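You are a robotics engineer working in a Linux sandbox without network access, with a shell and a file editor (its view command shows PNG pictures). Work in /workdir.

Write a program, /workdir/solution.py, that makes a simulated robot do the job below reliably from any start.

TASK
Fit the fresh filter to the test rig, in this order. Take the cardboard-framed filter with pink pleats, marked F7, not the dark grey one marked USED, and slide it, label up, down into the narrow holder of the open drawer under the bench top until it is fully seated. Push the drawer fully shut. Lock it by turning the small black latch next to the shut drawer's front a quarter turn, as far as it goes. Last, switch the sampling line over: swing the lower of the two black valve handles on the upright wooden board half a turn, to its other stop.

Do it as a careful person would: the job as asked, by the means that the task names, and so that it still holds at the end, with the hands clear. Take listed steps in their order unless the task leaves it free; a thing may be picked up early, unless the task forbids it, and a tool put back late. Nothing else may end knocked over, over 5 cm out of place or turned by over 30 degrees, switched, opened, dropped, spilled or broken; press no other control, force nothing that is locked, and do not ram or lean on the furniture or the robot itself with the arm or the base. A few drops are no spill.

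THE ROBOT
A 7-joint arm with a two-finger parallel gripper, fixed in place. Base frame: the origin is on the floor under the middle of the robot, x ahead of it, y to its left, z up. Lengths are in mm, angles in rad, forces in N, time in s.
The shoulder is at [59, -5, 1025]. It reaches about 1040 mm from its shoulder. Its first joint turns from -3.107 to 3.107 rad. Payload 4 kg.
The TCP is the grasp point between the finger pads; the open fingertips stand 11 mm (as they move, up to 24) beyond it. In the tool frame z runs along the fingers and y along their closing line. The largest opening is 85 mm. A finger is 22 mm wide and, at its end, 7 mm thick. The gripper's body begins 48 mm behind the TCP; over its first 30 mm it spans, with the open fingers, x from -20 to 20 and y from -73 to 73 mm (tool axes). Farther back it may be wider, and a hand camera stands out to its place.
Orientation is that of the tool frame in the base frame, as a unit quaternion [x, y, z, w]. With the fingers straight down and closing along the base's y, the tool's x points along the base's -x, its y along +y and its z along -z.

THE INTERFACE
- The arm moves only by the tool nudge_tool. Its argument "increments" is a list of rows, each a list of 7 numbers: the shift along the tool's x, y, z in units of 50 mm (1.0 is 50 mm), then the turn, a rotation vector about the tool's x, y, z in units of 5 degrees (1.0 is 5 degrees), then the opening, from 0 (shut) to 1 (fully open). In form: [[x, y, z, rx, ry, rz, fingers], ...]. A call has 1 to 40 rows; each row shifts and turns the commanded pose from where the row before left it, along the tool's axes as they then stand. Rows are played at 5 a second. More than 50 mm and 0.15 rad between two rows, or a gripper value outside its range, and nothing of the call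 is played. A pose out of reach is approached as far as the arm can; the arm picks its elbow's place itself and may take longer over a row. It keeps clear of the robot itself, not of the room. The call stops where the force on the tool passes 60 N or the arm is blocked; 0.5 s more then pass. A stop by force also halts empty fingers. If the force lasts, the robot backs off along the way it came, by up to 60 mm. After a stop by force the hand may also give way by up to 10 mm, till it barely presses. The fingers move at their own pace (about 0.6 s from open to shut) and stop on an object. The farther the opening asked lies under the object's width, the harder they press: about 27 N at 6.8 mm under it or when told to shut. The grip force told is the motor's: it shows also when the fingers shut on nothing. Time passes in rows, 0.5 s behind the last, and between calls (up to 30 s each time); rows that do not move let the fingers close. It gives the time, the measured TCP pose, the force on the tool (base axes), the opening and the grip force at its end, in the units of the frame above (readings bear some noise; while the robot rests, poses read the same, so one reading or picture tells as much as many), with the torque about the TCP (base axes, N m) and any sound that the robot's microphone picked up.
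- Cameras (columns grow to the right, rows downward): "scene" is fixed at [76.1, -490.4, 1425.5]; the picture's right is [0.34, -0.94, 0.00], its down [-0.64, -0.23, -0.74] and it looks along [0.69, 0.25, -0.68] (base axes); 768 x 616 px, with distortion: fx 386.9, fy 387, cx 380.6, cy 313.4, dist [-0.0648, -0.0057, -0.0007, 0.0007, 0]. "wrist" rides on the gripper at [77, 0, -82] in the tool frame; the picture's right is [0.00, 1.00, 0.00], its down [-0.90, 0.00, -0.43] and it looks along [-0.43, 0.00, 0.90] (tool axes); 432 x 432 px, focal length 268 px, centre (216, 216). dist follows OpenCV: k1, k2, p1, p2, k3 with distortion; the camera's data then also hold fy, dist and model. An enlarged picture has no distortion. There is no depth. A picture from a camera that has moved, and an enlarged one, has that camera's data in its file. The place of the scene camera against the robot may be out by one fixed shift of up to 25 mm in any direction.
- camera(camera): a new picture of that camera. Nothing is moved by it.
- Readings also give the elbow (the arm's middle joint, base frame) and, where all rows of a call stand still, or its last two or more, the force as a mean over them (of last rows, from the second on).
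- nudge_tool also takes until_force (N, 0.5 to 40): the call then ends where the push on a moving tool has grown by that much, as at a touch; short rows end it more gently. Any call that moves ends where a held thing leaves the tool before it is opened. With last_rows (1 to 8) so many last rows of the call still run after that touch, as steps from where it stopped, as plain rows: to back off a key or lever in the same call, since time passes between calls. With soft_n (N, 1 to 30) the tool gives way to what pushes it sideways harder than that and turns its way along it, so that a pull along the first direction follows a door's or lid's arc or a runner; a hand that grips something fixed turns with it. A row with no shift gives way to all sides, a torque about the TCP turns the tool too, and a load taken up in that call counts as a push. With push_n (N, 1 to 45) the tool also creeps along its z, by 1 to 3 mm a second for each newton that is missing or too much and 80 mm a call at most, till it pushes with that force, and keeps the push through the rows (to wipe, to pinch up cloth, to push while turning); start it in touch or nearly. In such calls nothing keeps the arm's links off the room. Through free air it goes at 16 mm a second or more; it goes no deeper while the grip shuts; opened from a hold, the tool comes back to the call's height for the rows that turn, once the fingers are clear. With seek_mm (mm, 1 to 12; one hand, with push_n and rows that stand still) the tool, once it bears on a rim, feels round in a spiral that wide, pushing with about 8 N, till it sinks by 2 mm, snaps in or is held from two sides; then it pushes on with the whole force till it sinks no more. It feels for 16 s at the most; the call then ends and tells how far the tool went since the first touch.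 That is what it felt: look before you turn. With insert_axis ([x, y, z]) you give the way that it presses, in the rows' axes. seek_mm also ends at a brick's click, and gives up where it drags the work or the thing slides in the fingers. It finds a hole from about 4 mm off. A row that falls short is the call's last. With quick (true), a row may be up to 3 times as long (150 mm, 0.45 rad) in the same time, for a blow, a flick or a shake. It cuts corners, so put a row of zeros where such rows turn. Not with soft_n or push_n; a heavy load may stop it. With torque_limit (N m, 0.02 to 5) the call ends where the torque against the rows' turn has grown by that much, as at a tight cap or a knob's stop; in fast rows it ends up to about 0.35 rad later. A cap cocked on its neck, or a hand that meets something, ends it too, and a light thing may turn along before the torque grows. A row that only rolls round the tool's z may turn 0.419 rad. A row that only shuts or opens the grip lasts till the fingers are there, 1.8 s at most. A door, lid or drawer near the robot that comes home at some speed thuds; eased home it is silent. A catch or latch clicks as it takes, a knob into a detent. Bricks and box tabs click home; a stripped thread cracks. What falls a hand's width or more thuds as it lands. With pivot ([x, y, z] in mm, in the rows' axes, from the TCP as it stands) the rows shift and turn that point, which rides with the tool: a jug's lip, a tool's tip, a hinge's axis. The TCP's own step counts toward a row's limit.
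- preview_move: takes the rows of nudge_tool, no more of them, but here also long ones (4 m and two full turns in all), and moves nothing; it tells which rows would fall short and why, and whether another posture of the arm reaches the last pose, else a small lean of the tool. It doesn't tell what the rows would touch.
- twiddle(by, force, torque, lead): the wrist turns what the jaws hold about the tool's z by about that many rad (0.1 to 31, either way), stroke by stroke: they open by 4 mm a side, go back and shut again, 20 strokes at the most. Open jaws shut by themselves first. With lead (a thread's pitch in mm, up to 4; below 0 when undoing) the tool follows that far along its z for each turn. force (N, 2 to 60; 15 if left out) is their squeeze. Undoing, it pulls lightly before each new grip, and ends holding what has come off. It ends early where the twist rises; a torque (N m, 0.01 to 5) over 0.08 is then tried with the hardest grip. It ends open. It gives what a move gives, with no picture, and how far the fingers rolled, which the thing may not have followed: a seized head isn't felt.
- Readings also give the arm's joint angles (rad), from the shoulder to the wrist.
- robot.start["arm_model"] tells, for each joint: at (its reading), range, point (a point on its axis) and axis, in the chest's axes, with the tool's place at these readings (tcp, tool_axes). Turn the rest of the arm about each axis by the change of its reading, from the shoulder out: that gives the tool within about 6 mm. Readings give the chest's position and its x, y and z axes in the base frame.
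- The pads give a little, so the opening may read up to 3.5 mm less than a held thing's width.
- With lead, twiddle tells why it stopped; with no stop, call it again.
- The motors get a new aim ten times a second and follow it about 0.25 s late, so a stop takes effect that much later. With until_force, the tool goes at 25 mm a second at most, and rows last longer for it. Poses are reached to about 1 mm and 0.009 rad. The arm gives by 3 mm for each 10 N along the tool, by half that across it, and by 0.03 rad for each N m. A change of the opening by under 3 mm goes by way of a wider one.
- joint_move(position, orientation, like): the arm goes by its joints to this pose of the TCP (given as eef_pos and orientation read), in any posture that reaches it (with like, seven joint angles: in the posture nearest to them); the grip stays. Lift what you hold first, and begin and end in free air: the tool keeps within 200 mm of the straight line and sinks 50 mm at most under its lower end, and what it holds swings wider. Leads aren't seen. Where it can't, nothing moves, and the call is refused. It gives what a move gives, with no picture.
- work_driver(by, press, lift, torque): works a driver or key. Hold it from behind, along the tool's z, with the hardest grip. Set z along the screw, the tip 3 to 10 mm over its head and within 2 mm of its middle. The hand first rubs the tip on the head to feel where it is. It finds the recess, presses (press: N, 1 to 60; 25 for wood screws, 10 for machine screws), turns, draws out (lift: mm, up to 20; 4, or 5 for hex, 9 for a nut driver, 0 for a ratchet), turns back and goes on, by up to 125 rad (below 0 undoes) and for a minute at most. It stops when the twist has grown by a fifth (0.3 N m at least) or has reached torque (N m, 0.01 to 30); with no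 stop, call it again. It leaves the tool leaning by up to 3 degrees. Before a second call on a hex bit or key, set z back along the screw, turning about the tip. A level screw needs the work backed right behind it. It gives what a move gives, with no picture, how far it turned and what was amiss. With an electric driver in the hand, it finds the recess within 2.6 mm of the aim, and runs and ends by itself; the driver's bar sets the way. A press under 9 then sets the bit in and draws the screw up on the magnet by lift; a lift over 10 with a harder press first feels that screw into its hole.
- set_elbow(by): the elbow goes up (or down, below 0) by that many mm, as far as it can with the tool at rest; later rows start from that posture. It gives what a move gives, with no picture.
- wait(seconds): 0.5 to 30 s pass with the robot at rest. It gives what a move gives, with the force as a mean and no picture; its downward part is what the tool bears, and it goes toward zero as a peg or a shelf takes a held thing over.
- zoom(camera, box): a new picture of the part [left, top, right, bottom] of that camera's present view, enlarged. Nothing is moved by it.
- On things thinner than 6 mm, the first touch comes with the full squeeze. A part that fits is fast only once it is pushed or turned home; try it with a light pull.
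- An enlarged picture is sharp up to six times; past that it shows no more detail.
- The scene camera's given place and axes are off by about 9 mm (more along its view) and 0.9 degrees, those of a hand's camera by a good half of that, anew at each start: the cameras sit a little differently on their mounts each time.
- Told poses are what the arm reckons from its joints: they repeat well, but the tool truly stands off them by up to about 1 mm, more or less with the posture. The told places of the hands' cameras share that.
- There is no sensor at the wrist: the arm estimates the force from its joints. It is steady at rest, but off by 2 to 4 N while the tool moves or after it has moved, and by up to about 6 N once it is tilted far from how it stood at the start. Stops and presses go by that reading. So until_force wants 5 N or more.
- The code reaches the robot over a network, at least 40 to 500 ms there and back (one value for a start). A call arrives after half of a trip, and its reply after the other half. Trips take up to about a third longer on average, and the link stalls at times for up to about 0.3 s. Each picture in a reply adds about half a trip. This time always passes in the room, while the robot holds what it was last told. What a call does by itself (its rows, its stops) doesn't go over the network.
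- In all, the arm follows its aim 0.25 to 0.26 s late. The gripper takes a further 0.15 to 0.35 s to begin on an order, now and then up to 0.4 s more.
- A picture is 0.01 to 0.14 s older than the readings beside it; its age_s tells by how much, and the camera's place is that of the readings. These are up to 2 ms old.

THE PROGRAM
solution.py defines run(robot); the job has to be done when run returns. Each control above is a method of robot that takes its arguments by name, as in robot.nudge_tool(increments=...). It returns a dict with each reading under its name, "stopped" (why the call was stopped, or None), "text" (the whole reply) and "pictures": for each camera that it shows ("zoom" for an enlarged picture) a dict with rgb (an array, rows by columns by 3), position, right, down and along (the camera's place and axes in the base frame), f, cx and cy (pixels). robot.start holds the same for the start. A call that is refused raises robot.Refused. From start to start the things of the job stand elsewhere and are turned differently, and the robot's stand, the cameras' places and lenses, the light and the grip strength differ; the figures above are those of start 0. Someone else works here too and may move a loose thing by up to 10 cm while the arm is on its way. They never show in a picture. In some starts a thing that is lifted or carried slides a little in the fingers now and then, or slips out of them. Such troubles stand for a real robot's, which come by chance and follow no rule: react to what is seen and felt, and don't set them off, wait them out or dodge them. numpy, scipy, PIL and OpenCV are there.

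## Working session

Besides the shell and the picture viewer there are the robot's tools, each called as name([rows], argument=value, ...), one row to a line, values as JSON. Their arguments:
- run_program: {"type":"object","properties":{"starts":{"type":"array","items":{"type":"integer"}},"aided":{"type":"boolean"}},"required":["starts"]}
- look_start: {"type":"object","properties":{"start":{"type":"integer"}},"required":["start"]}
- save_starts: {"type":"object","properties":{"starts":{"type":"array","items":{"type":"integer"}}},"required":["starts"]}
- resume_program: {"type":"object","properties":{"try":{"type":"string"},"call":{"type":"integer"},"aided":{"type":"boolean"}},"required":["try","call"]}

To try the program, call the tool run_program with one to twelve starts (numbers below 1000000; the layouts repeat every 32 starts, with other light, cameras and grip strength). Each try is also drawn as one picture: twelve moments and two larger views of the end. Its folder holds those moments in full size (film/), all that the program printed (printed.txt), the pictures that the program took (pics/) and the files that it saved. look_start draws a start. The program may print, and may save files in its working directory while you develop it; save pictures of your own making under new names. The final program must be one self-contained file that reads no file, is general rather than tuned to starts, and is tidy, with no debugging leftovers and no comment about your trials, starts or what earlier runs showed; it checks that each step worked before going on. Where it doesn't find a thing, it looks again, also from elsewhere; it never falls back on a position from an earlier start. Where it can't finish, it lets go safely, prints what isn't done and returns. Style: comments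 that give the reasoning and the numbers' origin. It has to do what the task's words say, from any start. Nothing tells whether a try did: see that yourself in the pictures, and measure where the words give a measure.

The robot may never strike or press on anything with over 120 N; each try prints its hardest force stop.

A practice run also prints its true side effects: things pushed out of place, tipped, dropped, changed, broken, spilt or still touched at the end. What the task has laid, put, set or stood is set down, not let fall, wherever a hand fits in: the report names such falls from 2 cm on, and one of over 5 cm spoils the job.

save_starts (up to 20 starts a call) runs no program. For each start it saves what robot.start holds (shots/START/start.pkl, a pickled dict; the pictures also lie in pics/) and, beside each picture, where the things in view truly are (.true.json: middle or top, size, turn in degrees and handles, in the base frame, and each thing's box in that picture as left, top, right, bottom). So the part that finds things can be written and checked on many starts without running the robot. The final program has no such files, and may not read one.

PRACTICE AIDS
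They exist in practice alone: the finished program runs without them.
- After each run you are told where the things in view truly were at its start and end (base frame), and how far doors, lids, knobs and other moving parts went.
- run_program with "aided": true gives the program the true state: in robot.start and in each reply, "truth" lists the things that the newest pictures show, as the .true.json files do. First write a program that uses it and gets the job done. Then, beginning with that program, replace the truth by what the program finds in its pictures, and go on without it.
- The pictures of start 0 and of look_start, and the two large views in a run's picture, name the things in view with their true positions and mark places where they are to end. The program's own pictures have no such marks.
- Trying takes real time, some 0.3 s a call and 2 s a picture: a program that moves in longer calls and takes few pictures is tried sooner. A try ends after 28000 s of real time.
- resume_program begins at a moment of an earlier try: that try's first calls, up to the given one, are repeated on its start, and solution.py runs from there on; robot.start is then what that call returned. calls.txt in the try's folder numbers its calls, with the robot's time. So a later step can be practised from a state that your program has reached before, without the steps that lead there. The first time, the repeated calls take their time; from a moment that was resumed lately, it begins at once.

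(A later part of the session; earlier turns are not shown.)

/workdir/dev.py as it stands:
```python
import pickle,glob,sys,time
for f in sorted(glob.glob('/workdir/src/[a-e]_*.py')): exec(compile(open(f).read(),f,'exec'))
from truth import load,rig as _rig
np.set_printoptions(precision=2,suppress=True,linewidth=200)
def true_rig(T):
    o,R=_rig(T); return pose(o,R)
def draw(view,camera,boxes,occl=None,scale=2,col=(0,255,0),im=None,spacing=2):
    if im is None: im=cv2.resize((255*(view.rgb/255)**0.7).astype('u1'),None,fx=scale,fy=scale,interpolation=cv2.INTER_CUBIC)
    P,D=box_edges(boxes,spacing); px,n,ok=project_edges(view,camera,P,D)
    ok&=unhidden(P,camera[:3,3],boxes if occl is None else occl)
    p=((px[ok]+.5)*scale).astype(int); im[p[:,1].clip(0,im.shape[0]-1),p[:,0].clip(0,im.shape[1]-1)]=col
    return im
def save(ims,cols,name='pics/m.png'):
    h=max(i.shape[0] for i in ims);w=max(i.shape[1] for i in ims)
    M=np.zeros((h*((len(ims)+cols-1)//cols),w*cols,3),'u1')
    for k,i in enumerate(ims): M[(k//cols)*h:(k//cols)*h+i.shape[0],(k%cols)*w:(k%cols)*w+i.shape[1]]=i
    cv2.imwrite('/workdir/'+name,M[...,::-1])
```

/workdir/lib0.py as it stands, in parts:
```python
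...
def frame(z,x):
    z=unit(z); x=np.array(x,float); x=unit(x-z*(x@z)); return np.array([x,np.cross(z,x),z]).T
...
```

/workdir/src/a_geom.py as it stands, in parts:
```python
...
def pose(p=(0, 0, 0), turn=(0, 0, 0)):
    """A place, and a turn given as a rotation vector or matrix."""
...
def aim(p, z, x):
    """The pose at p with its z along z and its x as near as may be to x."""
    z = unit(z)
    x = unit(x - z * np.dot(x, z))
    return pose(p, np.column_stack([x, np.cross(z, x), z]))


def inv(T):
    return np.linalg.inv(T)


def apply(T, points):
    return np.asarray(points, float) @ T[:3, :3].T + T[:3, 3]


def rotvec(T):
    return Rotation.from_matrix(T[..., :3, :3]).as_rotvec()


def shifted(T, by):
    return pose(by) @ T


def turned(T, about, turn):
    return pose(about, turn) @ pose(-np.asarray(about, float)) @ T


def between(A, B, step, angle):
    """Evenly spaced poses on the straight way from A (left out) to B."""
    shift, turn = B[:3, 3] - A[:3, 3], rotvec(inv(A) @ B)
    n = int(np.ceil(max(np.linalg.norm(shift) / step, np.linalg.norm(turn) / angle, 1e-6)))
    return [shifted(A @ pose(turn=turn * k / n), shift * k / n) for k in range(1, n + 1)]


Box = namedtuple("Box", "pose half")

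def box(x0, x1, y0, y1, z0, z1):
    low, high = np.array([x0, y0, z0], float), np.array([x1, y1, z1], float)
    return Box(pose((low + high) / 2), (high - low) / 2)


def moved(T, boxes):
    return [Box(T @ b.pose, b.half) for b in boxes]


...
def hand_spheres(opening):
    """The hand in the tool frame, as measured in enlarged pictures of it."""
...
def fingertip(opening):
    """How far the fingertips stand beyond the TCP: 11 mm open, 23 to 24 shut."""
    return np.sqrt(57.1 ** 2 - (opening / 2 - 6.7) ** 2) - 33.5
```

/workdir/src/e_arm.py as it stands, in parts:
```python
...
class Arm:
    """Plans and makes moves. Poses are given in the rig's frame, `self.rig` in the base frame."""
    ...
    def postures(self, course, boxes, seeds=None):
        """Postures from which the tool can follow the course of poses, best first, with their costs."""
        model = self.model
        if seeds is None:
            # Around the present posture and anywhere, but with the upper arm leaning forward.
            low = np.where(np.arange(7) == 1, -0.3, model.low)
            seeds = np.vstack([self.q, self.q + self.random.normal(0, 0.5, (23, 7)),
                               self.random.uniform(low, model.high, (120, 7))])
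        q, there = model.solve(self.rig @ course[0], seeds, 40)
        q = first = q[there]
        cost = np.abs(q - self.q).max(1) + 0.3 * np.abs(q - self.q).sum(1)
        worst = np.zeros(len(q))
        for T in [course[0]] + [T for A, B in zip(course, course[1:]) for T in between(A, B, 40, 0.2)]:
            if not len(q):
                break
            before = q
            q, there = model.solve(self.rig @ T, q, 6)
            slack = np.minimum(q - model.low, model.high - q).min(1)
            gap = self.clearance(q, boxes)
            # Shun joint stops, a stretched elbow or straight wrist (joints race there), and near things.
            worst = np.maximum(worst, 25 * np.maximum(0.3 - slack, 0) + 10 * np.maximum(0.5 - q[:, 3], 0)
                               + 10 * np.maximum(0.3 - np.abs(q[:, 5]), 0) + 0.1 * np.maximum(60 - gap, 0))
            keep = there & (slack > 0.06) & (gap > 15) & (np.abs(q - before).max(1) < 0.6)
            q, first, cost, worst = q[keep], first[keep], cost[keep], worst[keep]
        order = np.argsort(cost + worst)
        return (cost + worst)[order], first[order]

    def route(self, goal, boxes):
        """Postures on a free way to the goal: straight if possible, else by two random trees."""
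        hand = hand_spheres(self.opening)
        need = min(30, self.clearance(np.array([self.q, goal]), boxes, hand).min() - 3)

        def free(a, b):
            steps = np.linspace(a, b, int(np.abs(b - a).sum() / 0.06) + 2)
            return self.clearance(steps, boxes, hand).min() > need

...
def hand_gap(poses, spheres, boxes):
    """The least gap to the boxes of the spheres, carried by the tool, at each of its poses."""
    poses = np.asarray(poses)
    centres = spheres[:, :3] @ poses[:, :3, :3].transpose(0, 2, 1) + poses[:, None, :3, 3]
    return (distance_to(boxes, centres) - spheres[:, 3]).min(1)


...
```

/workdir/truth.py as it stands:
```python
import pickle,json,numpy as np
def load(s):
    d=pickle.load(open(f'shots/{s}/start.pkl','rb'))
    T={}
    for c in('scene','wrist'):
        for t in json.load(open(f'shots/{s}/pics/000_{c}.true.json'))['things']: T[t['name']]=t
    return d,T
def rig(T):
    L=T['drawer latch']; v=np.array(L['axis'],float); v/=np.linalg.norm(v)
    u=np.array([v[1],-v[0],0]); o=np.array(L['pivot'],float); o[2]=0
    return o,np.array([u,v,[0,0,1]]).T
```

View /workdir/pics/m.png

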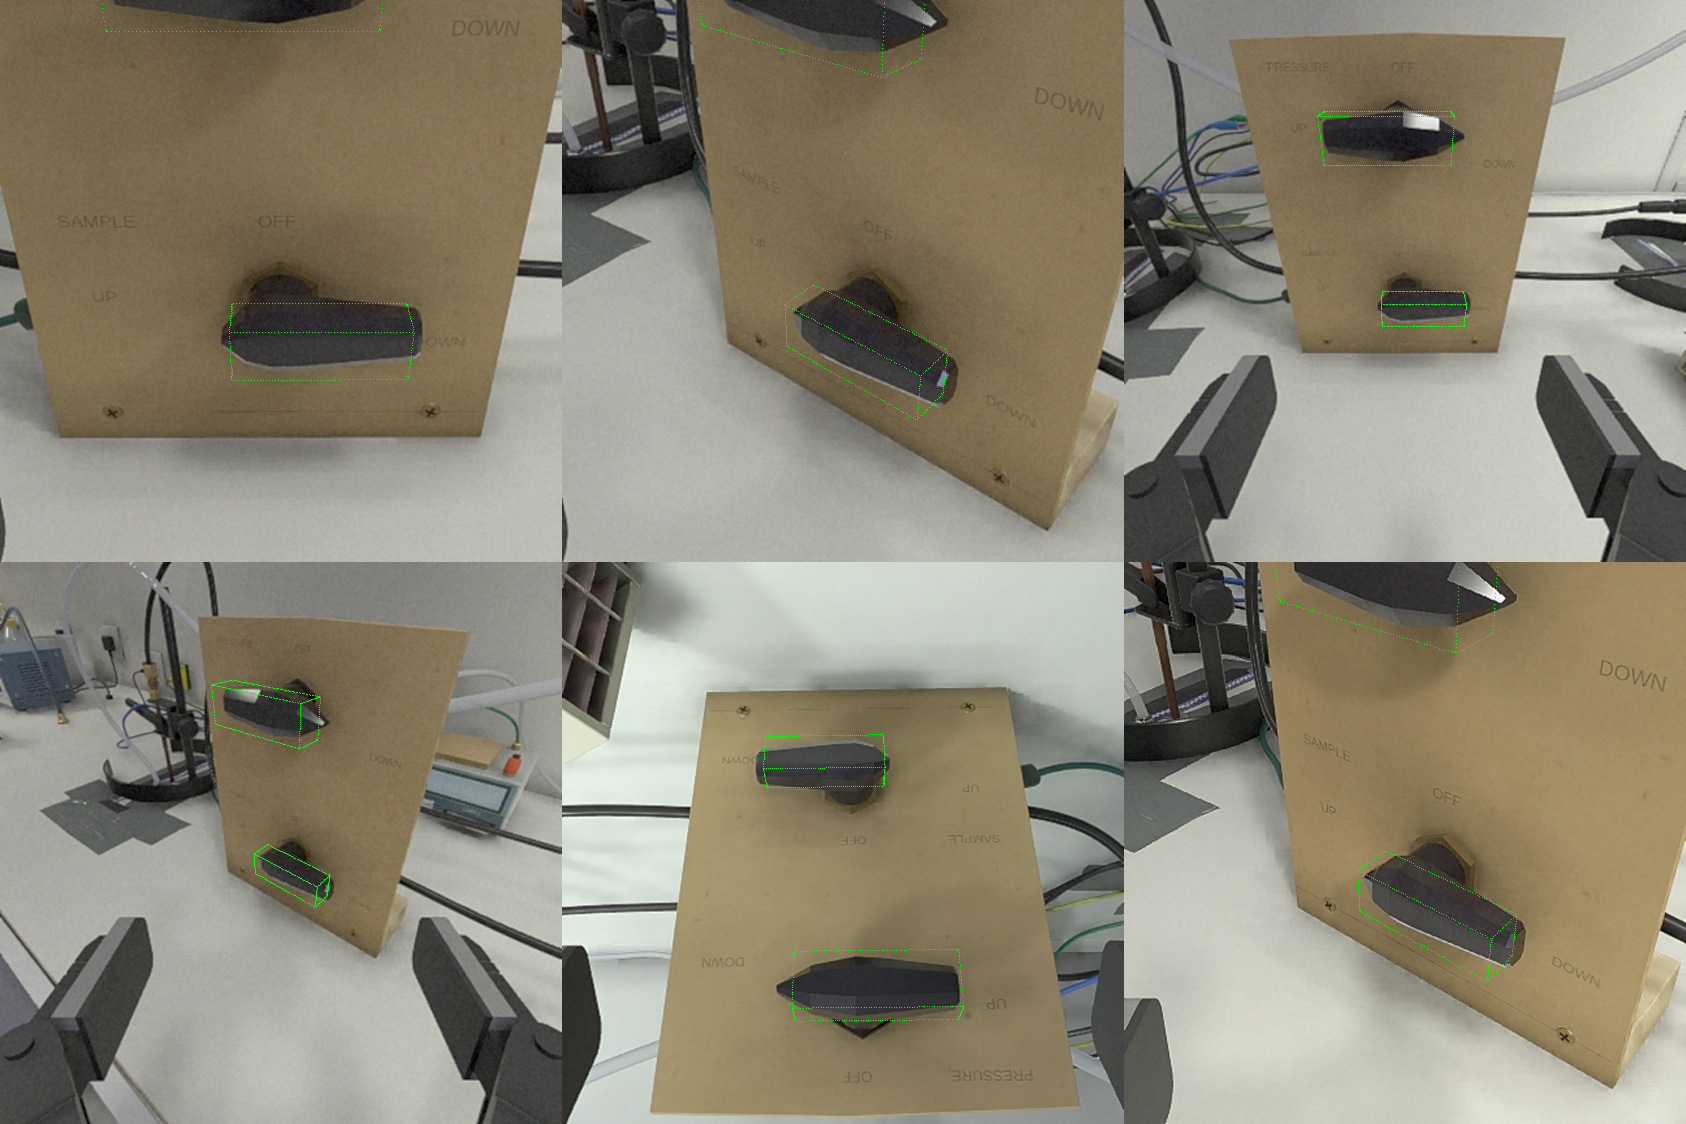

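```bash
cd /workdir; cat > src/b_rig.py <<'E'

# ---------------------------------------------------------------- the rig
# The rig is one rigid piece of furniture. Its frame: origin on the floor under the latch's
# pivot, x to the right along the bench, y into the bench, z up. The sizes of its parts were
# measured from pictures; where it stands before the robot is found anew each time.

BENCH_TOP = 900.0
BENCH = [box(-310, 787, -2.8, 14.4, 820.7, 899.3), box(-1005, -310, -2.8, 14.4, 820.7, 899.3),  # aprons
         box(-307, -223.7, -2.5, 14.4, 0, 820.7), box(-399, -307, -2.5, 14.4, 0, 820.7),        # legs
         box(693, 787, -1, 12, 0, 820.7), box(-223.7, 693, -1.4, 11, 0, 99.6),                  # leg, sill
         box(-1005, 787, 14.4, 556, 880, 900)]                                                  # top
BOARD = box(-381.5, -203.5, 191.5, 192.5, 900, 1134.7)
# The drawer, pulled right out.
TRAVEL = 390.0
FRONT = box(-120.5, -22.3, -387, -377.5, 682, 816)
PULL = box(-81, -71, -429, -387, 709, 789)
HOLDER = [box(-98.8, -33.3, -377.5, 120, 687, 694.3),                                             # tray
          box(-98.8, -88.2, -180, -53.5, 694.3, 708.1), box(-44.1, -33.4, -180, -53.5, 694.3, 708.1),  # rails
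          box(-99, -33.1, -53.5, -45.3, 694.3, 736.5), box(-98.8, -33.4, -188.1, -180, 694.3, 736.3),  # ends
          box(-80.6, -51.5, -197, -180, 694.3, 794), box(-99, -33.4, -201.1, -198.2, 694.3, 794.3)]    # post, plate
# A filter's frame: origin in its middle, x along it, y through the pleats, z to the label.
FILTER = box(-60, 60, -18, 18, -50, 50)
SEAT = pose((-66.1, -116.8, 745), Z * np.pi / 2)
# Latch (unlocked) and lower valve (handle to the right): both turn about the rig's y.
LATCH = np.array([0, -14, 750.0])
LATCH_PARTS = [box(-17.6, 17.6, -24, -4, 745.5, 754.5), box(-8, 8, -2, -0.5, 750, 793)]  # knob, tongue
VALVE = np.array([-288, 166, 972.0])
VALVE_HANDLE = box(-308, -241, 159, 173, 962, 982)
# What the arm keeps clear of: the bench, the counter to its left, the apparatus at the back,
# the wall, the board and its upper valve.
ROOM = [box(-1100, 790, -3, 600, 815, 900), box(-1100, -223, -3, 600, 0, 815), box(-223, 790, 15, 600, 0, 815),
        box(-2500, -985, -235, 600, 0, 1100), box(-2500, 790, 215, 600, 900, 1210),
        box(-2500, 2500, 550, 700, 0, 2500), box(-382, -203, 191, 250, 900, 1137), box(-333, -256, 158, 191, 1077, 1101)]
CONTROLS = [box(-20, 20, -24, 15, 742, 795), box(-308, -241, 159, 191, 960, 984)]
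DRAWER = HOLDER + [FRONT, PULL]
# The robot's own stand and mast, in the base frame.
STAND = [box(-100, 160, -140, 230, 0, 745), box(-95, -10, 100, 205, 740, 1450), box(-95, 80, 40, 210, 1440, 1640)]
E
python3 - <<'E'
s=open('/workdir/src/e_arm.py').read()
s=s.replace('''    def route(self, goal, boxes):''','''    def within_reach(self, course):
        """A quick test: the wrist, 310 mm behind the TCP, stays 265 to 728 mm from the shoulder."""
        wrists = (self.rig @ np.array(course) @ [0, 0, -310, 1])[:, :3]
        spans = np.linalg.norm(wrists - self.model.points[1], axis=1)
        return 265 < spans.min() and spans.max() < 728

    def choose(self, options, boxes, tries=8):
        """The best of the options (cost, course, ...), and the postures that suit it; or None."""
        best, lowest = None, np.inf
        for option in sorted(options, key=lambda option: option[0]):
            if option[0] + 1.5 > lowest or (best and tries <= 0):
                break
            tries -= 1
            costs, postures = self.postures(option[1], boxes)
            if len(costs) and option[0] + costs[0] < lowest:
                best, lowest = (option, postures), option[0] + costs[0]
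        return best

    def route(self, goal, boxes):''')
s=s.replace('''        for T in [course[0]] + [T for A, B in zip(course, course[1:]) for T in between(A, B, 40, 0.2)]:''','''        for T in filled(course, 40, 0.2):''')
open('/workdir/src/e_arm.py','w').write(s)
s=open('/workdir/src/a_geom.py').read()
s=s.replace('''Box = namedtuple''','''def filled(course, step, angle):
    return [course[0]] + [T for A, B in zip(course, course[1:]) for T in between(A, B, step, angle)]


Box = namedtuple''')
open('/workdir/src/a_geom.py','w').write(s)
E
cat > src/g_plan.py <<'E'

# ---------------------------------------------------------------- ways to do the steps
# Each function lists the ways that keep the hand clear, as (cost, course of tool poses, ...).

STRADDLE = 58.0  # opening round the 36 mm filter: 11 mm to spare a side
FILTER_SPHERES = np.array([(x, y, z, 9) for x in np.linspace(-51, 51, 9) for y in (-9, 9) for z in (-41, -14, 14, 41)])


def crowding(gap):
    """The cost of passing things closely."""
    return 0.3 * max(0.0, 16 - gap)


def grips():
    """Tool poses in the filter's frame, with costs. Only its 36 mm side fits the fingers, so the
    freedom is where along the top they take it, and how far they slant in the filter's plane."""
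    for slant, along, facing in itertools.product(range(-60, 61, 15), (-30, -15, 0, 15, 30), (1, -1)):
        back = np.array([np.sin(np.radians(slant)), 0, np.cos(np.radians(slant))])
        yield abs(slant) / 15 + abs(along) / 20, aim((along, 0, 34), -back, facing * X)


def insertion(grip, seat):
    """Tool poses that bring the filter down: over the post, beside it (12 mm off), over the end walls, home."""
    return [shifted(seat, by) @ grip for by in ((0, 12, 175), (0, 12, 55), (0, 0, 52), (0, 0, 0))]


def swing(A, B, long_way):
    """Upright poses of the filter from A to B (both left out), turning either way round."""
    angle = rotvec(inv(A) @ B)[2]
    angle -= long_way * np.copysign(2 * np.pi, angle)
    return [shifted(A @ pose(turn=Z * angle * k), (B - A)[:3, 3] * k) for k in (0.25, 0.5, 0.75)], abs(angle)


def pickups(arm, at, others, cost, grip):
    """Ways to take the filter standing at `at`: ready, astride, shut, lifted. Where the hand can't stand
    in the filter's plane, the far finger first tips it a little; it would only topple at 20 degrees."""
    hand = hand_spheres(STRADDLE)
    for lean in np.radians((0, 8, -8, 14, -14)):
        tipped = at @ turned(np.eye(4), (0, -18 * np.sign(lean), -50), X * lean)
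        shut = tipped @ grip
        astride = pose((at @ grip)[:3, 3], shut[:3, :3])
        course = [astride @ pose((0, 0, -90)), astride, shut, shifted(shut, 20 * Z)]
        if arm.within_reach(course):
            gap = hand_gap(filled(course, 15, 1), hand, ROOM + CONTROLS + others).min()
            if gap > 4:
                yield cost + 14 * abs(lean) + crowding(gap), course


def carries(arm, lifted, grip, goal, others):
    """Ways from the lifted filter to the filter's pose `goal`, which is clear of the bench's things:
    straight out to the bench's edge, low or else over the other filter, and turning only there."""
    held = lifted @ inv(grip)
    load = np.vstack([hand_spheres(36), np.column_stack([apply(inv(grip), FILTER_SPHERES[:, :3]), FILTER_SPHERES[:, 3]])])
    upright = aim(held[:3, 3], Z, held[:3, 0])
    for rise, aside, long_way in itertools.product((0, 110), (0, 60, -60), (0, 1)):
        out = shifted(upright, (aside, -40 - upright[1, 3], rise))
        above = shifted(goal, (out - goal)[2, 3] * Z)
        turn, angle = swing(out, above, long_way)
        course = [T @ grip for T in [shifted(held, rise * Z), out, *turn, above]]
        if angle < 4.5 and arm.within_reach(course):
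            gap = hand_gap(filled([lifted] + course, 15, 0.15), load, ROOM + CONTROLS + others).min()
            if gap > 3:
                yield rise / 60 + abs(aside) / 60 + 0.3 * angle + crowding(gap), course


def filter_ways(arm, at, others):
    """Ways to take the filter and seat it with one grip: (cost, whole course, grip, seat)."""
    hand, ways = hand_spheres(STRADDLE), []
    for cost, grip in grips():
        taken = sorted(pickups(arm, at, others, cost, grip), key=lambda way: way[0])[:2]
        for seat in (SEAT, SEAT @ pose(turn=Z * np.pi)) if taken else ():
            down = insertion(grip, seat)
            gap = hand_gap(filled(down, 15, 1), hand, ROOM + DRAWER + others).min()
            if gap > 6 and arm.within_reach(down):
                ways += [(c + crowding(gap), course, grip, seat) for c, course in taken]
    return [(cost + more, course + carry + insertion(grip, seat), grip, seat)
            for cost, course, grip, seat in sorted(ways, key=lambda way: way[0])[:24]
            for more, carry in sorted(carries(arm, course[-1], grip, seat, others), key=lambda way: way[0])[:2]]


def push_ways(arm, slid, boxes):
    """Ways to push the drawer home from `slid` mm in, with the shut fingertips on its front above the pull.
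    The hand may start steep, when the front is close to the robot, and flatten towards the apron."""
    hand = hand_spheres(0)
    tips = np.array([(x, y, fingertip(0)) for x in (-10, 10) for y in (-7, 7)])
    ways = []
    for first, last, yaw, side in itertools.product((30, 45, 60, 75), (30, 45), (0, 20, -20, 40), (1, -1)):
        poses = []
        for k in np.linspace(0, 1, 5):
            pitch = np.radians(first + k * (last - first))
            T = pose(turn=-Z * np.radians(yaw)) @ aim((0, 0, 0), (0, np.cos(pitch), -np.sin(pitch)), side * Z)
            ends = apply(T, tips)
            leading = ends[ends[:, 1] > ends[:, 1].max() - 0.1].mean(0)
            poses.append(shifted(T, (-71, -387 + slid + k * (TRAVEL - slid), 806) - leading))
        course = [shifted(poses[0], (0, -25, 50)), shifted(poses[0], -25 * Y), *poses, shifted(poses[-1], -90 * Y)]
        gap = min(hand_gap(course, hand, ROOM + CONTROLS).min(),
                  hand_gap([poses[0], shifted(poses[-1], (slid - TRAVEL) * Y)], hand, moved(pose(slid * Y), [PULL])).min())
        if first >= last and gap > 2 and arm.within_reach(course):
            ways.append(((first - last) / 20 + abs(yaw) / 20 + crowding(gap + 8), course))
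    return ways


def twist_ways(arm, centre, start, angle, width, boxes):
    """Ways to turn a flat handle, `width` thick, that stands at `start` rad about the rig's y, by `angle`.
    The fingers pinch it on its axis; the hand may slant in the plane of their pads."""
    hand, ways = hand_spheres(width + 16), []
    for side, slant in itertools.product((1, -1), (0, 12, -12, 24, -24)):
        # The fingertips reach 8 mm past the handle's middle.
        T = aim(centre, Y, side * X) @ pose(turn=Y * np.radians(slant)) @ pose((0, 0, 8 - fingertip(width)))
        arc = [turned(T, centre, Y * (start + k * angle)) for k in np.linspace(0, 1, 13)]
        course = [shifted(arc[0], -70 * Y), *arc, shifted(arc[-1], -70 * Y)]
        gap = hand_gap(filled(course, 20, 0.3), hand, boxes).min()
        if gap > 2 and arm.within_reach(course):
            ways.append((abs(slant) / 6 + crowding(gap), course, width))
    return ways

E
sed -i 's/\[a-e\]_/[a-g]_/' dev.py
cat > t4.py <<'E'
exec(open('dev.py').read())
def setup(s):
    d,T=load(s); a=Arm(type('R',(),{'start':d})); a.rig=true_rig(T)
    F=T['fine filter']; at=inv(a.rig)@pose(F['centre'],Z*np.radians(F['yaw']+90))
    return a,at
if __name__=='__main__':
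  for s in range(32):
    a,at=setup(s); t=time.time()
    others=moved(pose((max(-85,at[0,3]+160),87,950),Z*np.pi/2),[FILTER])
    B=ROOM+CONTROLS+DRAWER+others
    w=filter_ways(a,at,others); t1=time.time()-t; c=a.choose(w,B)
    if c: (cost,course,grip,seat),Q=c; txt=f'cost {cost:.1f} slant {np.degrees(np.arctan2(-grip[0,2],-grip[2,2])):.0f} along {grip[0,3]:.0f} lean {np.degrees(np.arcsin(course[1][2,1])):.0f} camv {course[-1][1,0]:.1f} q {Q[0]}'
    else: txt='NONE'
    o=[]
    for w2,BB in((push_ways(a,0,B),ROOM+CONTROLS),(twist_ways(a,LATCH,0,-np.pi/2,10,ROOM),ROOM),(twist_ways(a,VALVE,0,np.pi,20,ROOM+others),ROOM+others)):
        c=a.choose(w2,BB); o.append((len(w2),c and round(float(c[0][0]),1)))
    print(s,len(w),txt,o,f'{t1:.1f} {time.time()-t:.1f}')
E
python3 t4.py
```

```text
0 48 cost 2.2 slant -30 along 0 lean 0 camv -0.9 q [ 0.26  0.75  0.22  0.84 -0.65  1.41 -1.84] [(0, None), (10, 0.0), (4, 3.4)] 1.4 3.1
1 48 cost 1.1 slant -15 along 0 lean 0 camv -1.0 q [ 0.12  0.99 -1.48  0.79  1.22  1.68  2.62] [(0, None), (10, 0.0), (4, 3.4)] 1.5 4.5
2 48 cost 3.4 slant 30 along 0 lean 0 camv 0.9 q [ 0.62  1.04  1.4   0.62 -0.78  1.5  -0.68] [(0, None), (10, 0.0), (2, 3.4)] 1.1 3.5
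3 48 cost 1.1 slant -15 along 0 lean 0 camv 1.0 q [ 1.04  0.89 -0.8   0.58  0.63  1.54 -0.08] [(0, None), (10, 0.0), (4, 3.4)] 1.4 2.8
4 48 cost 7.2 slant 15 along 0 lean -14 camv 1.0 q [ 1.09  0.81  0.13  0.62 -0.02  1.36 -0.96] [(0, None), (10, 0.0), (4, 3.4)] 1.1 3.6
5 46 cost 1.4 slant 15 along 0 lean 0 camv 1.0 q [ 0.41  0.69 -0.45  0.87  0.52  1.52 -1.17] [(0, None), (8, 0.0), (4, 3.4)] 1.7 4.0
6 48 cost 0.7 slant 0 along 0 lean 0 camv 1.0 q [ 0.69  0.75 -0.03  0.65  0.02  1.74  2.52] [(0, None), (2, 0.0), (4, 3.4)] 1.4 2.7
7 48 cost 1.4 slant -15 along 0 lean 0 camv 1.0 q [-0.6   0.64  0.44  0.95 -0.19  1.35 -0.26] [(0, None), (4, 0.0), (2, 3.4)] 1.5 3.7
8 48 cost 2.3 slant 30 along 0 lean 0 camv 0.9 q [ 0.88  0.79 -0.77  0.93  0.98  1.33 -1.1 ] [(0, None), (10, 0.0), (4, 3.4)] 1.4 4.2
9 48 cost 2.0 slant -30 along 0 lean 0 camv 0.9 q [ 0.37  0.77  0.46  0.83 -0.69  1.22  0.81] [(0, None), (10, 0.0), (4, 3.4)] 1.1 3.9
10 48 cost 4.1 slant 30 along 0 lean -8 camv -0.9 q [-1.42  0.93  0.48  0.51 -0.87  1.49 -1.78] [(0, None), (10, 0.0), (4, 3.4)] 1.0 3.4
11 48 cost 0.4 slant 0 along 0 lean 0 camv 1.0 q [ 0.22  0.7   0.35  0.76 -0.22  1.7   1.54] [(0, None), (8, 0.0), (2, 3.4)] 2.4 3.5
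12 48 cost 4.8 slant 15 along 0 lean -14 camv 1.0 q [ 1.12  0.86 -0.72  0.66  0.71  1.43 -1.31] [(0, None), (10, 2.0), (4, 3.4)] 1.2 3.8
13 48 cost 1.2 slant 15 along 0 lean 0 camv 1.0 q [ 0.72  0.73  0.25  0.74 -0.39  1.55  1.03] [(0, None), (10, 0.0), (4, 3.4)] 1.8 3.7
14 48 cost 2.3 slant -30 along 0 lean 0 camv 0.9 q [-0.39  0.96 -0.78  0.54  1.04  1.44 -0.92] [(0, None), (10, 0.0), (4, 3.4)] 1.1 4.4
15 48 cost 1.4 slant -15 along 0 lean 0 camv 1.0 q [ 0.89  0.95  1.31  0.61 -0.84  1.72 -0.62] [(0, None), (10, 0.0), (4, 3.4)] 1.4 4.7
16 48 cost 2.3 slant 30 along 0 lean 0 camv 0.9 q [ 0.99  0.87  1.22  0.98 -0.7   1.2  -0.22] [(0, None), (10, 0.0), (4, 3.4)] 1.2 4.4
17 48 cost 6.5 slant 30 along 15 lean 8 camv 0.9 q [ 0.14  0.64  0.21  1.05 -0.61  1.69  2.28] [(0, None), (10, 0.0), (0, None)] 2.2 4.0
18 48 cost 1.1 slant 15 along 0 lean 0 camv 1.0 q [ 0.74  0.84  0.04  0.52 -0.26  1.65  1.04] [(0, None), (8, 0.0), (4, 3.4)] 1.4 2.3
19 48 cost 2.0 slant 30 along 0 lean 0 camv -0.9 q [-0.74  0.73  0.21  0.87 -0.53  1.19 -2.29] [(0, None), (4, 0.0), (4, 3.4)] 1.3 2.7
20 48 cost 0.2 slant 0 along 0 lean 0 camv -1.0 q [-0.25  0.53  0.18  1.05 -0.09  1.56 -2.04] [(0, None), (10, 0.0), (1, 3.4)] 2.5 3.3
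21 48 cost 4.2 slant 30 along 0 lean -8 camv 0.9 q [ 0.61  0.91 -0.8   0.69  1.07  1.4  -1.29] [(0, None), (10, 0.0), (4, 3.4)] 1.1 3.9
22 0 NONE [(0, None), (10, 0.0), (4, 3.4)] 0.3 1.5
23 48 cost 4.2 slant 0 along 0 lean 14 camv 1.0 q [ 0.88  0.79 -0.07  0.63  0.05  1.48  1.6 ] [(0, None), (10, 0.0), (4, 3.4)] 1.5 3.9
24 48 cost 2.7 slant 0 along 0 lean 8 camv 1.0 q [ 0.67  0.73 -0.02  0.71  0.    1.56  1.67] [(0, None), (10, 0.0), (4, 3.4)] 1.9 3.8
25 48 cost 2.2 slant 30 along 0 lean 0 camv 0.9 q [ 1.03  0.85  1.29  1.1  -0.88  1.17  0.12] [(0, None), (10, 0.0), (4, 3.4)] 1.2 4.2
26 48 cost 4.9 slant -15 along 0 lean 14 camv -1.0 q [ 0.41  0.98 -1.19  0.59  1.21  1.63  1.52] [(0, None), (10, 0.0), (4, 3.4)] 1.0 3.9
27 48 cost 1.2 slant 15 along 0 lean 0 camv 1.0 q [ 0.72  0.7   0.02  0.8  -0.22  1.48  0.89] [(0, None), (10, 0.0), (4, 3.4)] 1.7 3.8
28 48 cost 1.0 slant -15 along 0 lean 0 camv 1.0 q [ 1.08  0.69 -0.54  0.91  0.28  1.36  0.22] [(0, None), (10, 0.0), (4, 3.4)] 1.5 3.5
29 36 cost 6.5 slant -15 along -15 lean 14 camv 1.0 q [ 0.64  0.9  -0.21  0.45 -0.01  1.49  1.28] [(0, None), (10, 0.0), (4, 3.4)] 0.7 3.3
30 48 cost 0.1 slant 0 along 0 lean 0 camv -1.0 q [ 0.69  0.71  1.06  0.98 -0.62  1.72 -1.77] [(0, None), (8, 0.0), (2, 3.4)] 1.8 2.6
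31 48 cost 1.1 slant 15 along 0 lean 0 camv 1.0 q [ 0.9   0.84 -0.16  0.54  0.06  1.51  0.22] [(0, None), (10, 0.0), (4, 3.4)] 1.0 2.1
```

```bash
cd /workdir; python3 - <<'E'
s=open('src/g_plan.py').read()
a=s.index('STRADDLE = '); b=s.index('FILTER_SPHERES =')
s=s[:a]+'STRADDLE = 52.0  # opening round the 36 mm filter: 8 mm to spare a side\n'+s[b:]
s=s.replace('''itertools.product(range(-60, 61, 15), (-30, -15, 0, 15, 30), (1, -1)):
        back = np.array([np.sin(np.radians(slant)), 0, np.cos(np.radians(slant))])
        yield abs(slant) / 15 + abs(along) / 20, aim((along, 0, 34), -back, facing * X)''','''itertools.product(range(-75, 76, 15), range(-45, 46, 15), (1, -1)):
        back = np.array([np.sin(np.radians(slant)), 0, np.cos(np.radians(slant))])
        if slant * along >= 0:
            yield abs(slant) / 15 + (along / 22) ** 2, aim((along, 0, 34), -back, facing * X)''')
a=s.index('def push_ways'); 
s=s[:a]+'''def push_ways(arm, slid):
    """Ways to push the drawer home from `slid` mm in, with the shut fingertips on its front beside the pull.
    The hand may start steep, when the front is close to the robot, and flatten towards the apron."""
    hand = hand_spheres(0)
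    tips = np.array([(x, y, fingertip(0)) for x in (-10, 10) for y in (-7, 7)])
    ways = []
    for first, last, yaw, side in itertools.product((30, 45, 60, 75), (30, 45), (0, 20, -20, 40), (1, -1)):
        poses = []
        for k in np.linspace(0, 1, 5):
            pitch = np.radians(first + k * (last - first))
            T = pose(turn=-Z * np.radians(yaw)) @ aim((0, 0, 0), (0, np.cos(pitch), -np.sin(pitch)), side * Z)
            ends = apply(T, tips)
            leading = ends[ends[:, 1] > ends[:, 1].max() - 0.1].mean(0)
            poses.append(shifted(T, (-103 if yaw > 0 else -46, -387 + slid + k * (TRAVEL - slid), 800) - leading))
        course = [shifted(poses[0], (0, -25, 60)), shifted(poses[0], -25 * Y), *poses, shifted(poses[-1], -90 * Y)]
        gap = min(hand_gap(course, hand, ROOM + CONTROLS).min(),
                  hand_gap([poses[0], shifted(poses[-1], (slid - TRAVEL) * Y)], hand, moved(pose(slid * Y), [PULL])).min())
        if first >= last and gap > 4 and arm.within_reach(course):
            ways.append(((first - last) / 20 + abs(yaw) / 20 + crowding(gap + 4), course))
    return ways


def twist_ways(arm, centre, start, angle, width, dip, boxes):
    """Ways to turn a flat handle, `width` thick, that stands at `start` rad about the rig's y, by `angle`.
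    The fingers pinch it on its axis, pointing `dip` rad down; the hand may slant in the plane of the pads."""
    hand, ways = hand_spheres(width + 14), []
    for side, slant in itertools.product((1, -1), (0, 12, -12, 24, -24)):
        # The fingertips reach 7 mm past the handle's middle.
        T = aim(centre, Y, side * X) @ pose(turn=Y * np.radians(slant)) @ pose((0, 0, 7 - fingertip(width)))
        arc = [turned(turned(T, centre, Y * (start + k * angle)), centre, -X * dip) for k in np.linspace(0, 1, 13)]
        course = [shifted(arc[0], -70 * Y), *arc, shifted(arc[-1], -70 * Y)]
        gap = hand_gap(filled(course, 20, 0.3), hand, boxes).min()
        if gap > 4 and arm.within_reach(course):
            ways.append((abs(slant) / 6 + crowding(gap), course))
    return ways

'''
open('src/g_plan.py','w').write(s)
s=open('t4.py').read()
s=s.replace('push_ways(a,0,B)','push_ways(a,0)').replace('10,ROOM)','10,0,ROOM)').replace('20,ROOM+others)','20,0.08,ROOM+others)').replace('max(-85,at[0,3]+160)','max(-85,at[0,3]+180)').replace(' q {Q[0]}','')
open('t4.py','w').write(s)
E
python3 t4.py
```

```text
0 48 cost 2.2 slant -30 along 0 lean 0 camv -0.9 [(24, 1.0), (10, 0.0), (5, 1.1)] 1.1 3.7
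1 48 cost 1.1 slant -15 along 0 lean 0 camv -1.0 [(8, 2.2), (10, 0.0), (5, 1.1)] 1.4 4.7
2 48 cost 3.3 slant 30 along 0 lean 0 camv 0.9 [(34, 1.0), (10, 0.0), (3, 1.1)] 1.0 3.2
3 48 cost 1.1 slant -15 along 0 lean 0 camv 1.0 [(26, 1.0), (10, 0.0), (5, 1.1)] 1.2 3.2
4 32 cost 6.4 slant 15 along 0 lean -14 camv 1.0 [(34, 1.0), (10, 0.0), (5, 1.1)] 0.7 3.6
5 48 cost 1.4 slant 15 along 0 lean 0 camv 1.0 [(36, 1.0), (8, 0.0), (5, 1.1)] 1.4 3.7
6 48 cost 0.7 slant 0 along 0 lean 0 camv 1.0 [(34, 1.8), (2, 0.0), (5, 1.1)] 1.1 3.2
7 48 cost 1.4 slant -15 along 0 lean 0 camv 1.0 [(36, 1.0), (4, 0.0), (3, 1.1)] 1.2 4.1
8 48 cost 3.3 slant 15 along 0 lean -8 camv 1.0 [(22, 2.2), (10, 0.0), (5, 1.1)] 1.1 4.3
9 48 cost 2.0 slant -30 along 0 lean 0 camv 0.9 [(24, 2.2), (10, 0.0), (5, 1.1)] 1.0 4.2
10 48 cost 4.1 slant 30 along 0 lean -8 camv -0.9 [(8, 2.2), (10, 0.0), (5, 1.1)] 0.9 3.7
11 48 cost 0.4 slant 0 along 0 lean 0 camv 1.0 [(38, 1.0), (8, 0.0), (3, 1.1)] 2.0 4.1
12 32 cost 4.8 slant 15 along 0 lean -14 camv 1.0 [(26, 2.2), (10, 2.0), (5, 1.1)] 0.9 4.0
13 48 cost 1.2 slant 15 along 0 lean 0 camv 1.0 [(8, 2.2), (10, 0.0), (5, 1.1)] 1.7 4.6
14 44 cost 2.7 slant -30 along -15 lean 0 camv 0.9 [(8, 2.2), (10, 0.0), (5, 1.1)] 1.0 4.5
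15 48 cost 1.4 slant -15 along 0 lean 0 camv 1.0 [(8, 2.2), (10, 0.0), (5, 1.1)] 1.3 5.1
16 48 cost 2.3 slant 30 along 0 lean 0 camv 0.9 [(24, 2.2), (10, 0.0), (5, 1.1)] 1.1 4.5
17 48 cost 5.4 slant 30 along 15 lean 8 camv 0.9 [(30, 1.0), (10, 0.0), (0, None)] 1.9 3.6
18 48 cost 1.1 slant 15 along 0 lean 0 camv 1.0 [(38, 1.0), (8, 0.0), (5, 1.1)] 1.3 3.0
19 48 cost 2.0 slant 30 along 0 lean 0 camv -0.9 [(38, 1.0), (4, 0.0), (5, 1.1)] 1.2 3.4
20 48 cost 0.2 slant 0 along 0 lean 0 camv -1.0 [(30, 1.0), (10, 0.0), (1, 1.1)] 2.2 3.7
21 48 cost 2.7 slant 30 along 15 lean 0 camv 0.9 [(2, 2.2), (10, 0.0), (5, 1.1)] 1.0 3.8
22 30 cost 8.1 slant 15 along 30 lean -8 camv -1.0 [(8, 2.2), (10, 0.0), (5, 1.1)] 0.9 4.2
23 48 cost 4.2 slant 0 along 0 lean 14 camv 1.0 [(8, 2.2), (10, 0.0), (5, 1.1)] 1.4 4.3
24 48 cost 2.7 slant 0 along 0 lean 8 camv 1.0 [(24, 2.2), (10, 0.0), (5, 1.1)] 1.5 3.9
25 48 cost 2.2 slant 30 along 0 lean 0 camv 0.9 [(24, 2.2), (10, 0.0), (5, 1.1)] 1.1 4.5
26 48 cost 4.4 slant -30 along 0 lean 8 camv -0.9 [(8, 2.2), (10, 0.0), (5, 1.1)] 1.0 4.5
27 48 cost 1.2 slant 15 along 0 lean 0 camv 1.0 [(8, 2.2), (10, 0.0), (5, 1.1)] 1.6 4.3
28 48 cost 1.0 slant -15 along 0 lean 0 camv 1.0 [(26, 1.0), (10, 2.0), (5, 1.1)] 1.4 4.2
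29 34 cost 6.2 slant -15 along -15 lean 14 camv 1.0 [(2, 2.2), (10, 0.0), (5, 1.1)] 0.7 3.6
30 48 cost 0.1 slant 0 along 0 lean 0 camv -1.0 [(38, 1.0), (8, 0.0), (3, 1.1)] 2.0 3.8
31 48 cost 1.1 slant 15 along 0 lean 0 camv 1.0 [(30, 1.0), (10, 0.0), (5, 1.1)] 1.1 3.4
```

```bash
cd /workdir; ls src; python3 - <<'E'
exec(open('t4.py').read().split("if __name__")[0])
a,at=setup(17)
for back in (70,30,0):
    T=aim(VALVE,Y,X)@pose((0,0,7-fingertip(20)-back))
    w=(a.rig@T@[0,0,-310,1])[:3]; print(back,'wrist-shoulder span',np.linalg.norm(w-a.model.points[1]))
s=open('src/g_plan.py').read()
s=s.replace("def twist_ways(arm, centre, start, angle, width, dip, boxes):","def twist_ways(arm, centre, start, angle, width, dip, way_in, boxes):")
s=s.replace("course = [shifted(arc[0], -70 * Y), *arc, shifted(arc[-1], -70 * Y)]","course = [shifted(arc[0], by) for by in way_in] + arc + [shifted(arc[-1], by) for by in way_in[::-1]]")
open('src/g_plan.py','w').write(s)
s=open('t4.py').read()
s=s.replace('10,0,ROOM)','10,0,[(0,-75,0),(0,-35,0)],ROOM)').replace('20,0.08,ROOM+others)','20,0.08,[(0,-36,70),(0,-30,0)],ROOM+others)')
open('t4.py','w').write(s)
E
python3 t4.py | cut -d'[' -f2 | paste - - - -
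```

```text
a_geom.py
b_rig.py
c_kin.py
d_vis.py
e_arm.py
g_plan.py
70 wrist-shoulder span 246.76037246805691
30 wrist-shoulder span 274.395922970513
0 wrist-shoulder span 296.9763515577274
(24, 1.0), (10, 0.0), (5, 1.1)] 1.2 4.1	(8, 2.2), (10, 0.0), (5, 1.1)] 1.5 5.9	(34, 1.0), (10, 0.0), (5, 1.1)] 1.3 4.1	(26, 1.0), (10, 0.0), (5, 1.1)] 1.8 4.0
(34, 1.0), (10, 0.0), (5, 1.1)] 0.9 4.5	(36, 1.0), (8, 0.0), (5, 1.1)] 1.8 4.5	(34, 1.8), (2, 0.0), (5, 1.1)] 1.4 4.1	(36, 1.0), (4, 0.0), (5, 1.1)] 1.7 6.1
(22, 2.2), (10, 0.0), (5, 1.1)] 1.4 5.6	(24, 2.2), (10, 0.0), (5, 1.1)] 1.3 5.8	(8, 2.2), (10, 0.0), (5, 1.1)] 1.1 4.5	(38, 1.0), (8, 0.0), (5, 1.1)] 2.4 5.0
(26, 2.2), (10, 2.0), (5, 1.1)] 1.1 4.8	(8, 2.2), (10, 0.0), (5, 1.1)] 2.0 5.7	(8, 2.2), (10, 0.0), (5, 1.1)] 1.2 5.9	(8, 2.2), (10, 0.0), (5, 1.1)] 1.8 6.4
(24, 2.2), (10, 0.0), (5, 1.1)] 1.3 5.8	(30, 1.0), (10, 0.0), (1, 1.1)] 2.6 5.0	(38, 1.0), (8, 0.0), (5, 1.1)] 1.6 3.6	(38, 1.0), (4, 0.0), (5, 1.1)] 1.4 4.4
(30, 1.0), (10, 0.0), (5, 1.1)] 2.7 5.2	(2, 2.2), (10, 0.0), (5, 1.1)] 1.3 4.6	(8, 2.2), (10, 0.0), (5, 1.1)] 1.1 5.0	(8, 2.2), (10, 0.0), (5, 1.1)] 1.5 5.1
(24, 2.2), (10, 0.0), (5, 1.1)] 1.7 4.6	(24, 2.2), (10, 0.0), (5, 1.1)] 1.3 5.4	(8, 2.2), (10, 0.0), (5, 1.1)] 1.2 5.5	(8, 2.2), (10, 0.0), (5, 1.1)] 1.9 5.1
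(26, 1.0), (10, 2.0), (5, 1.1)] 1.6 5.0	(2, 2.2), (10, 0.0), (5, 1.1)] 0.9 4.4	(38, 1.0), (8, 0.0), (5, 1.1)] 2.2 4.7	(30, 1.0), (10, 0.0), (5, 1.1)] 1.3 3.9
```

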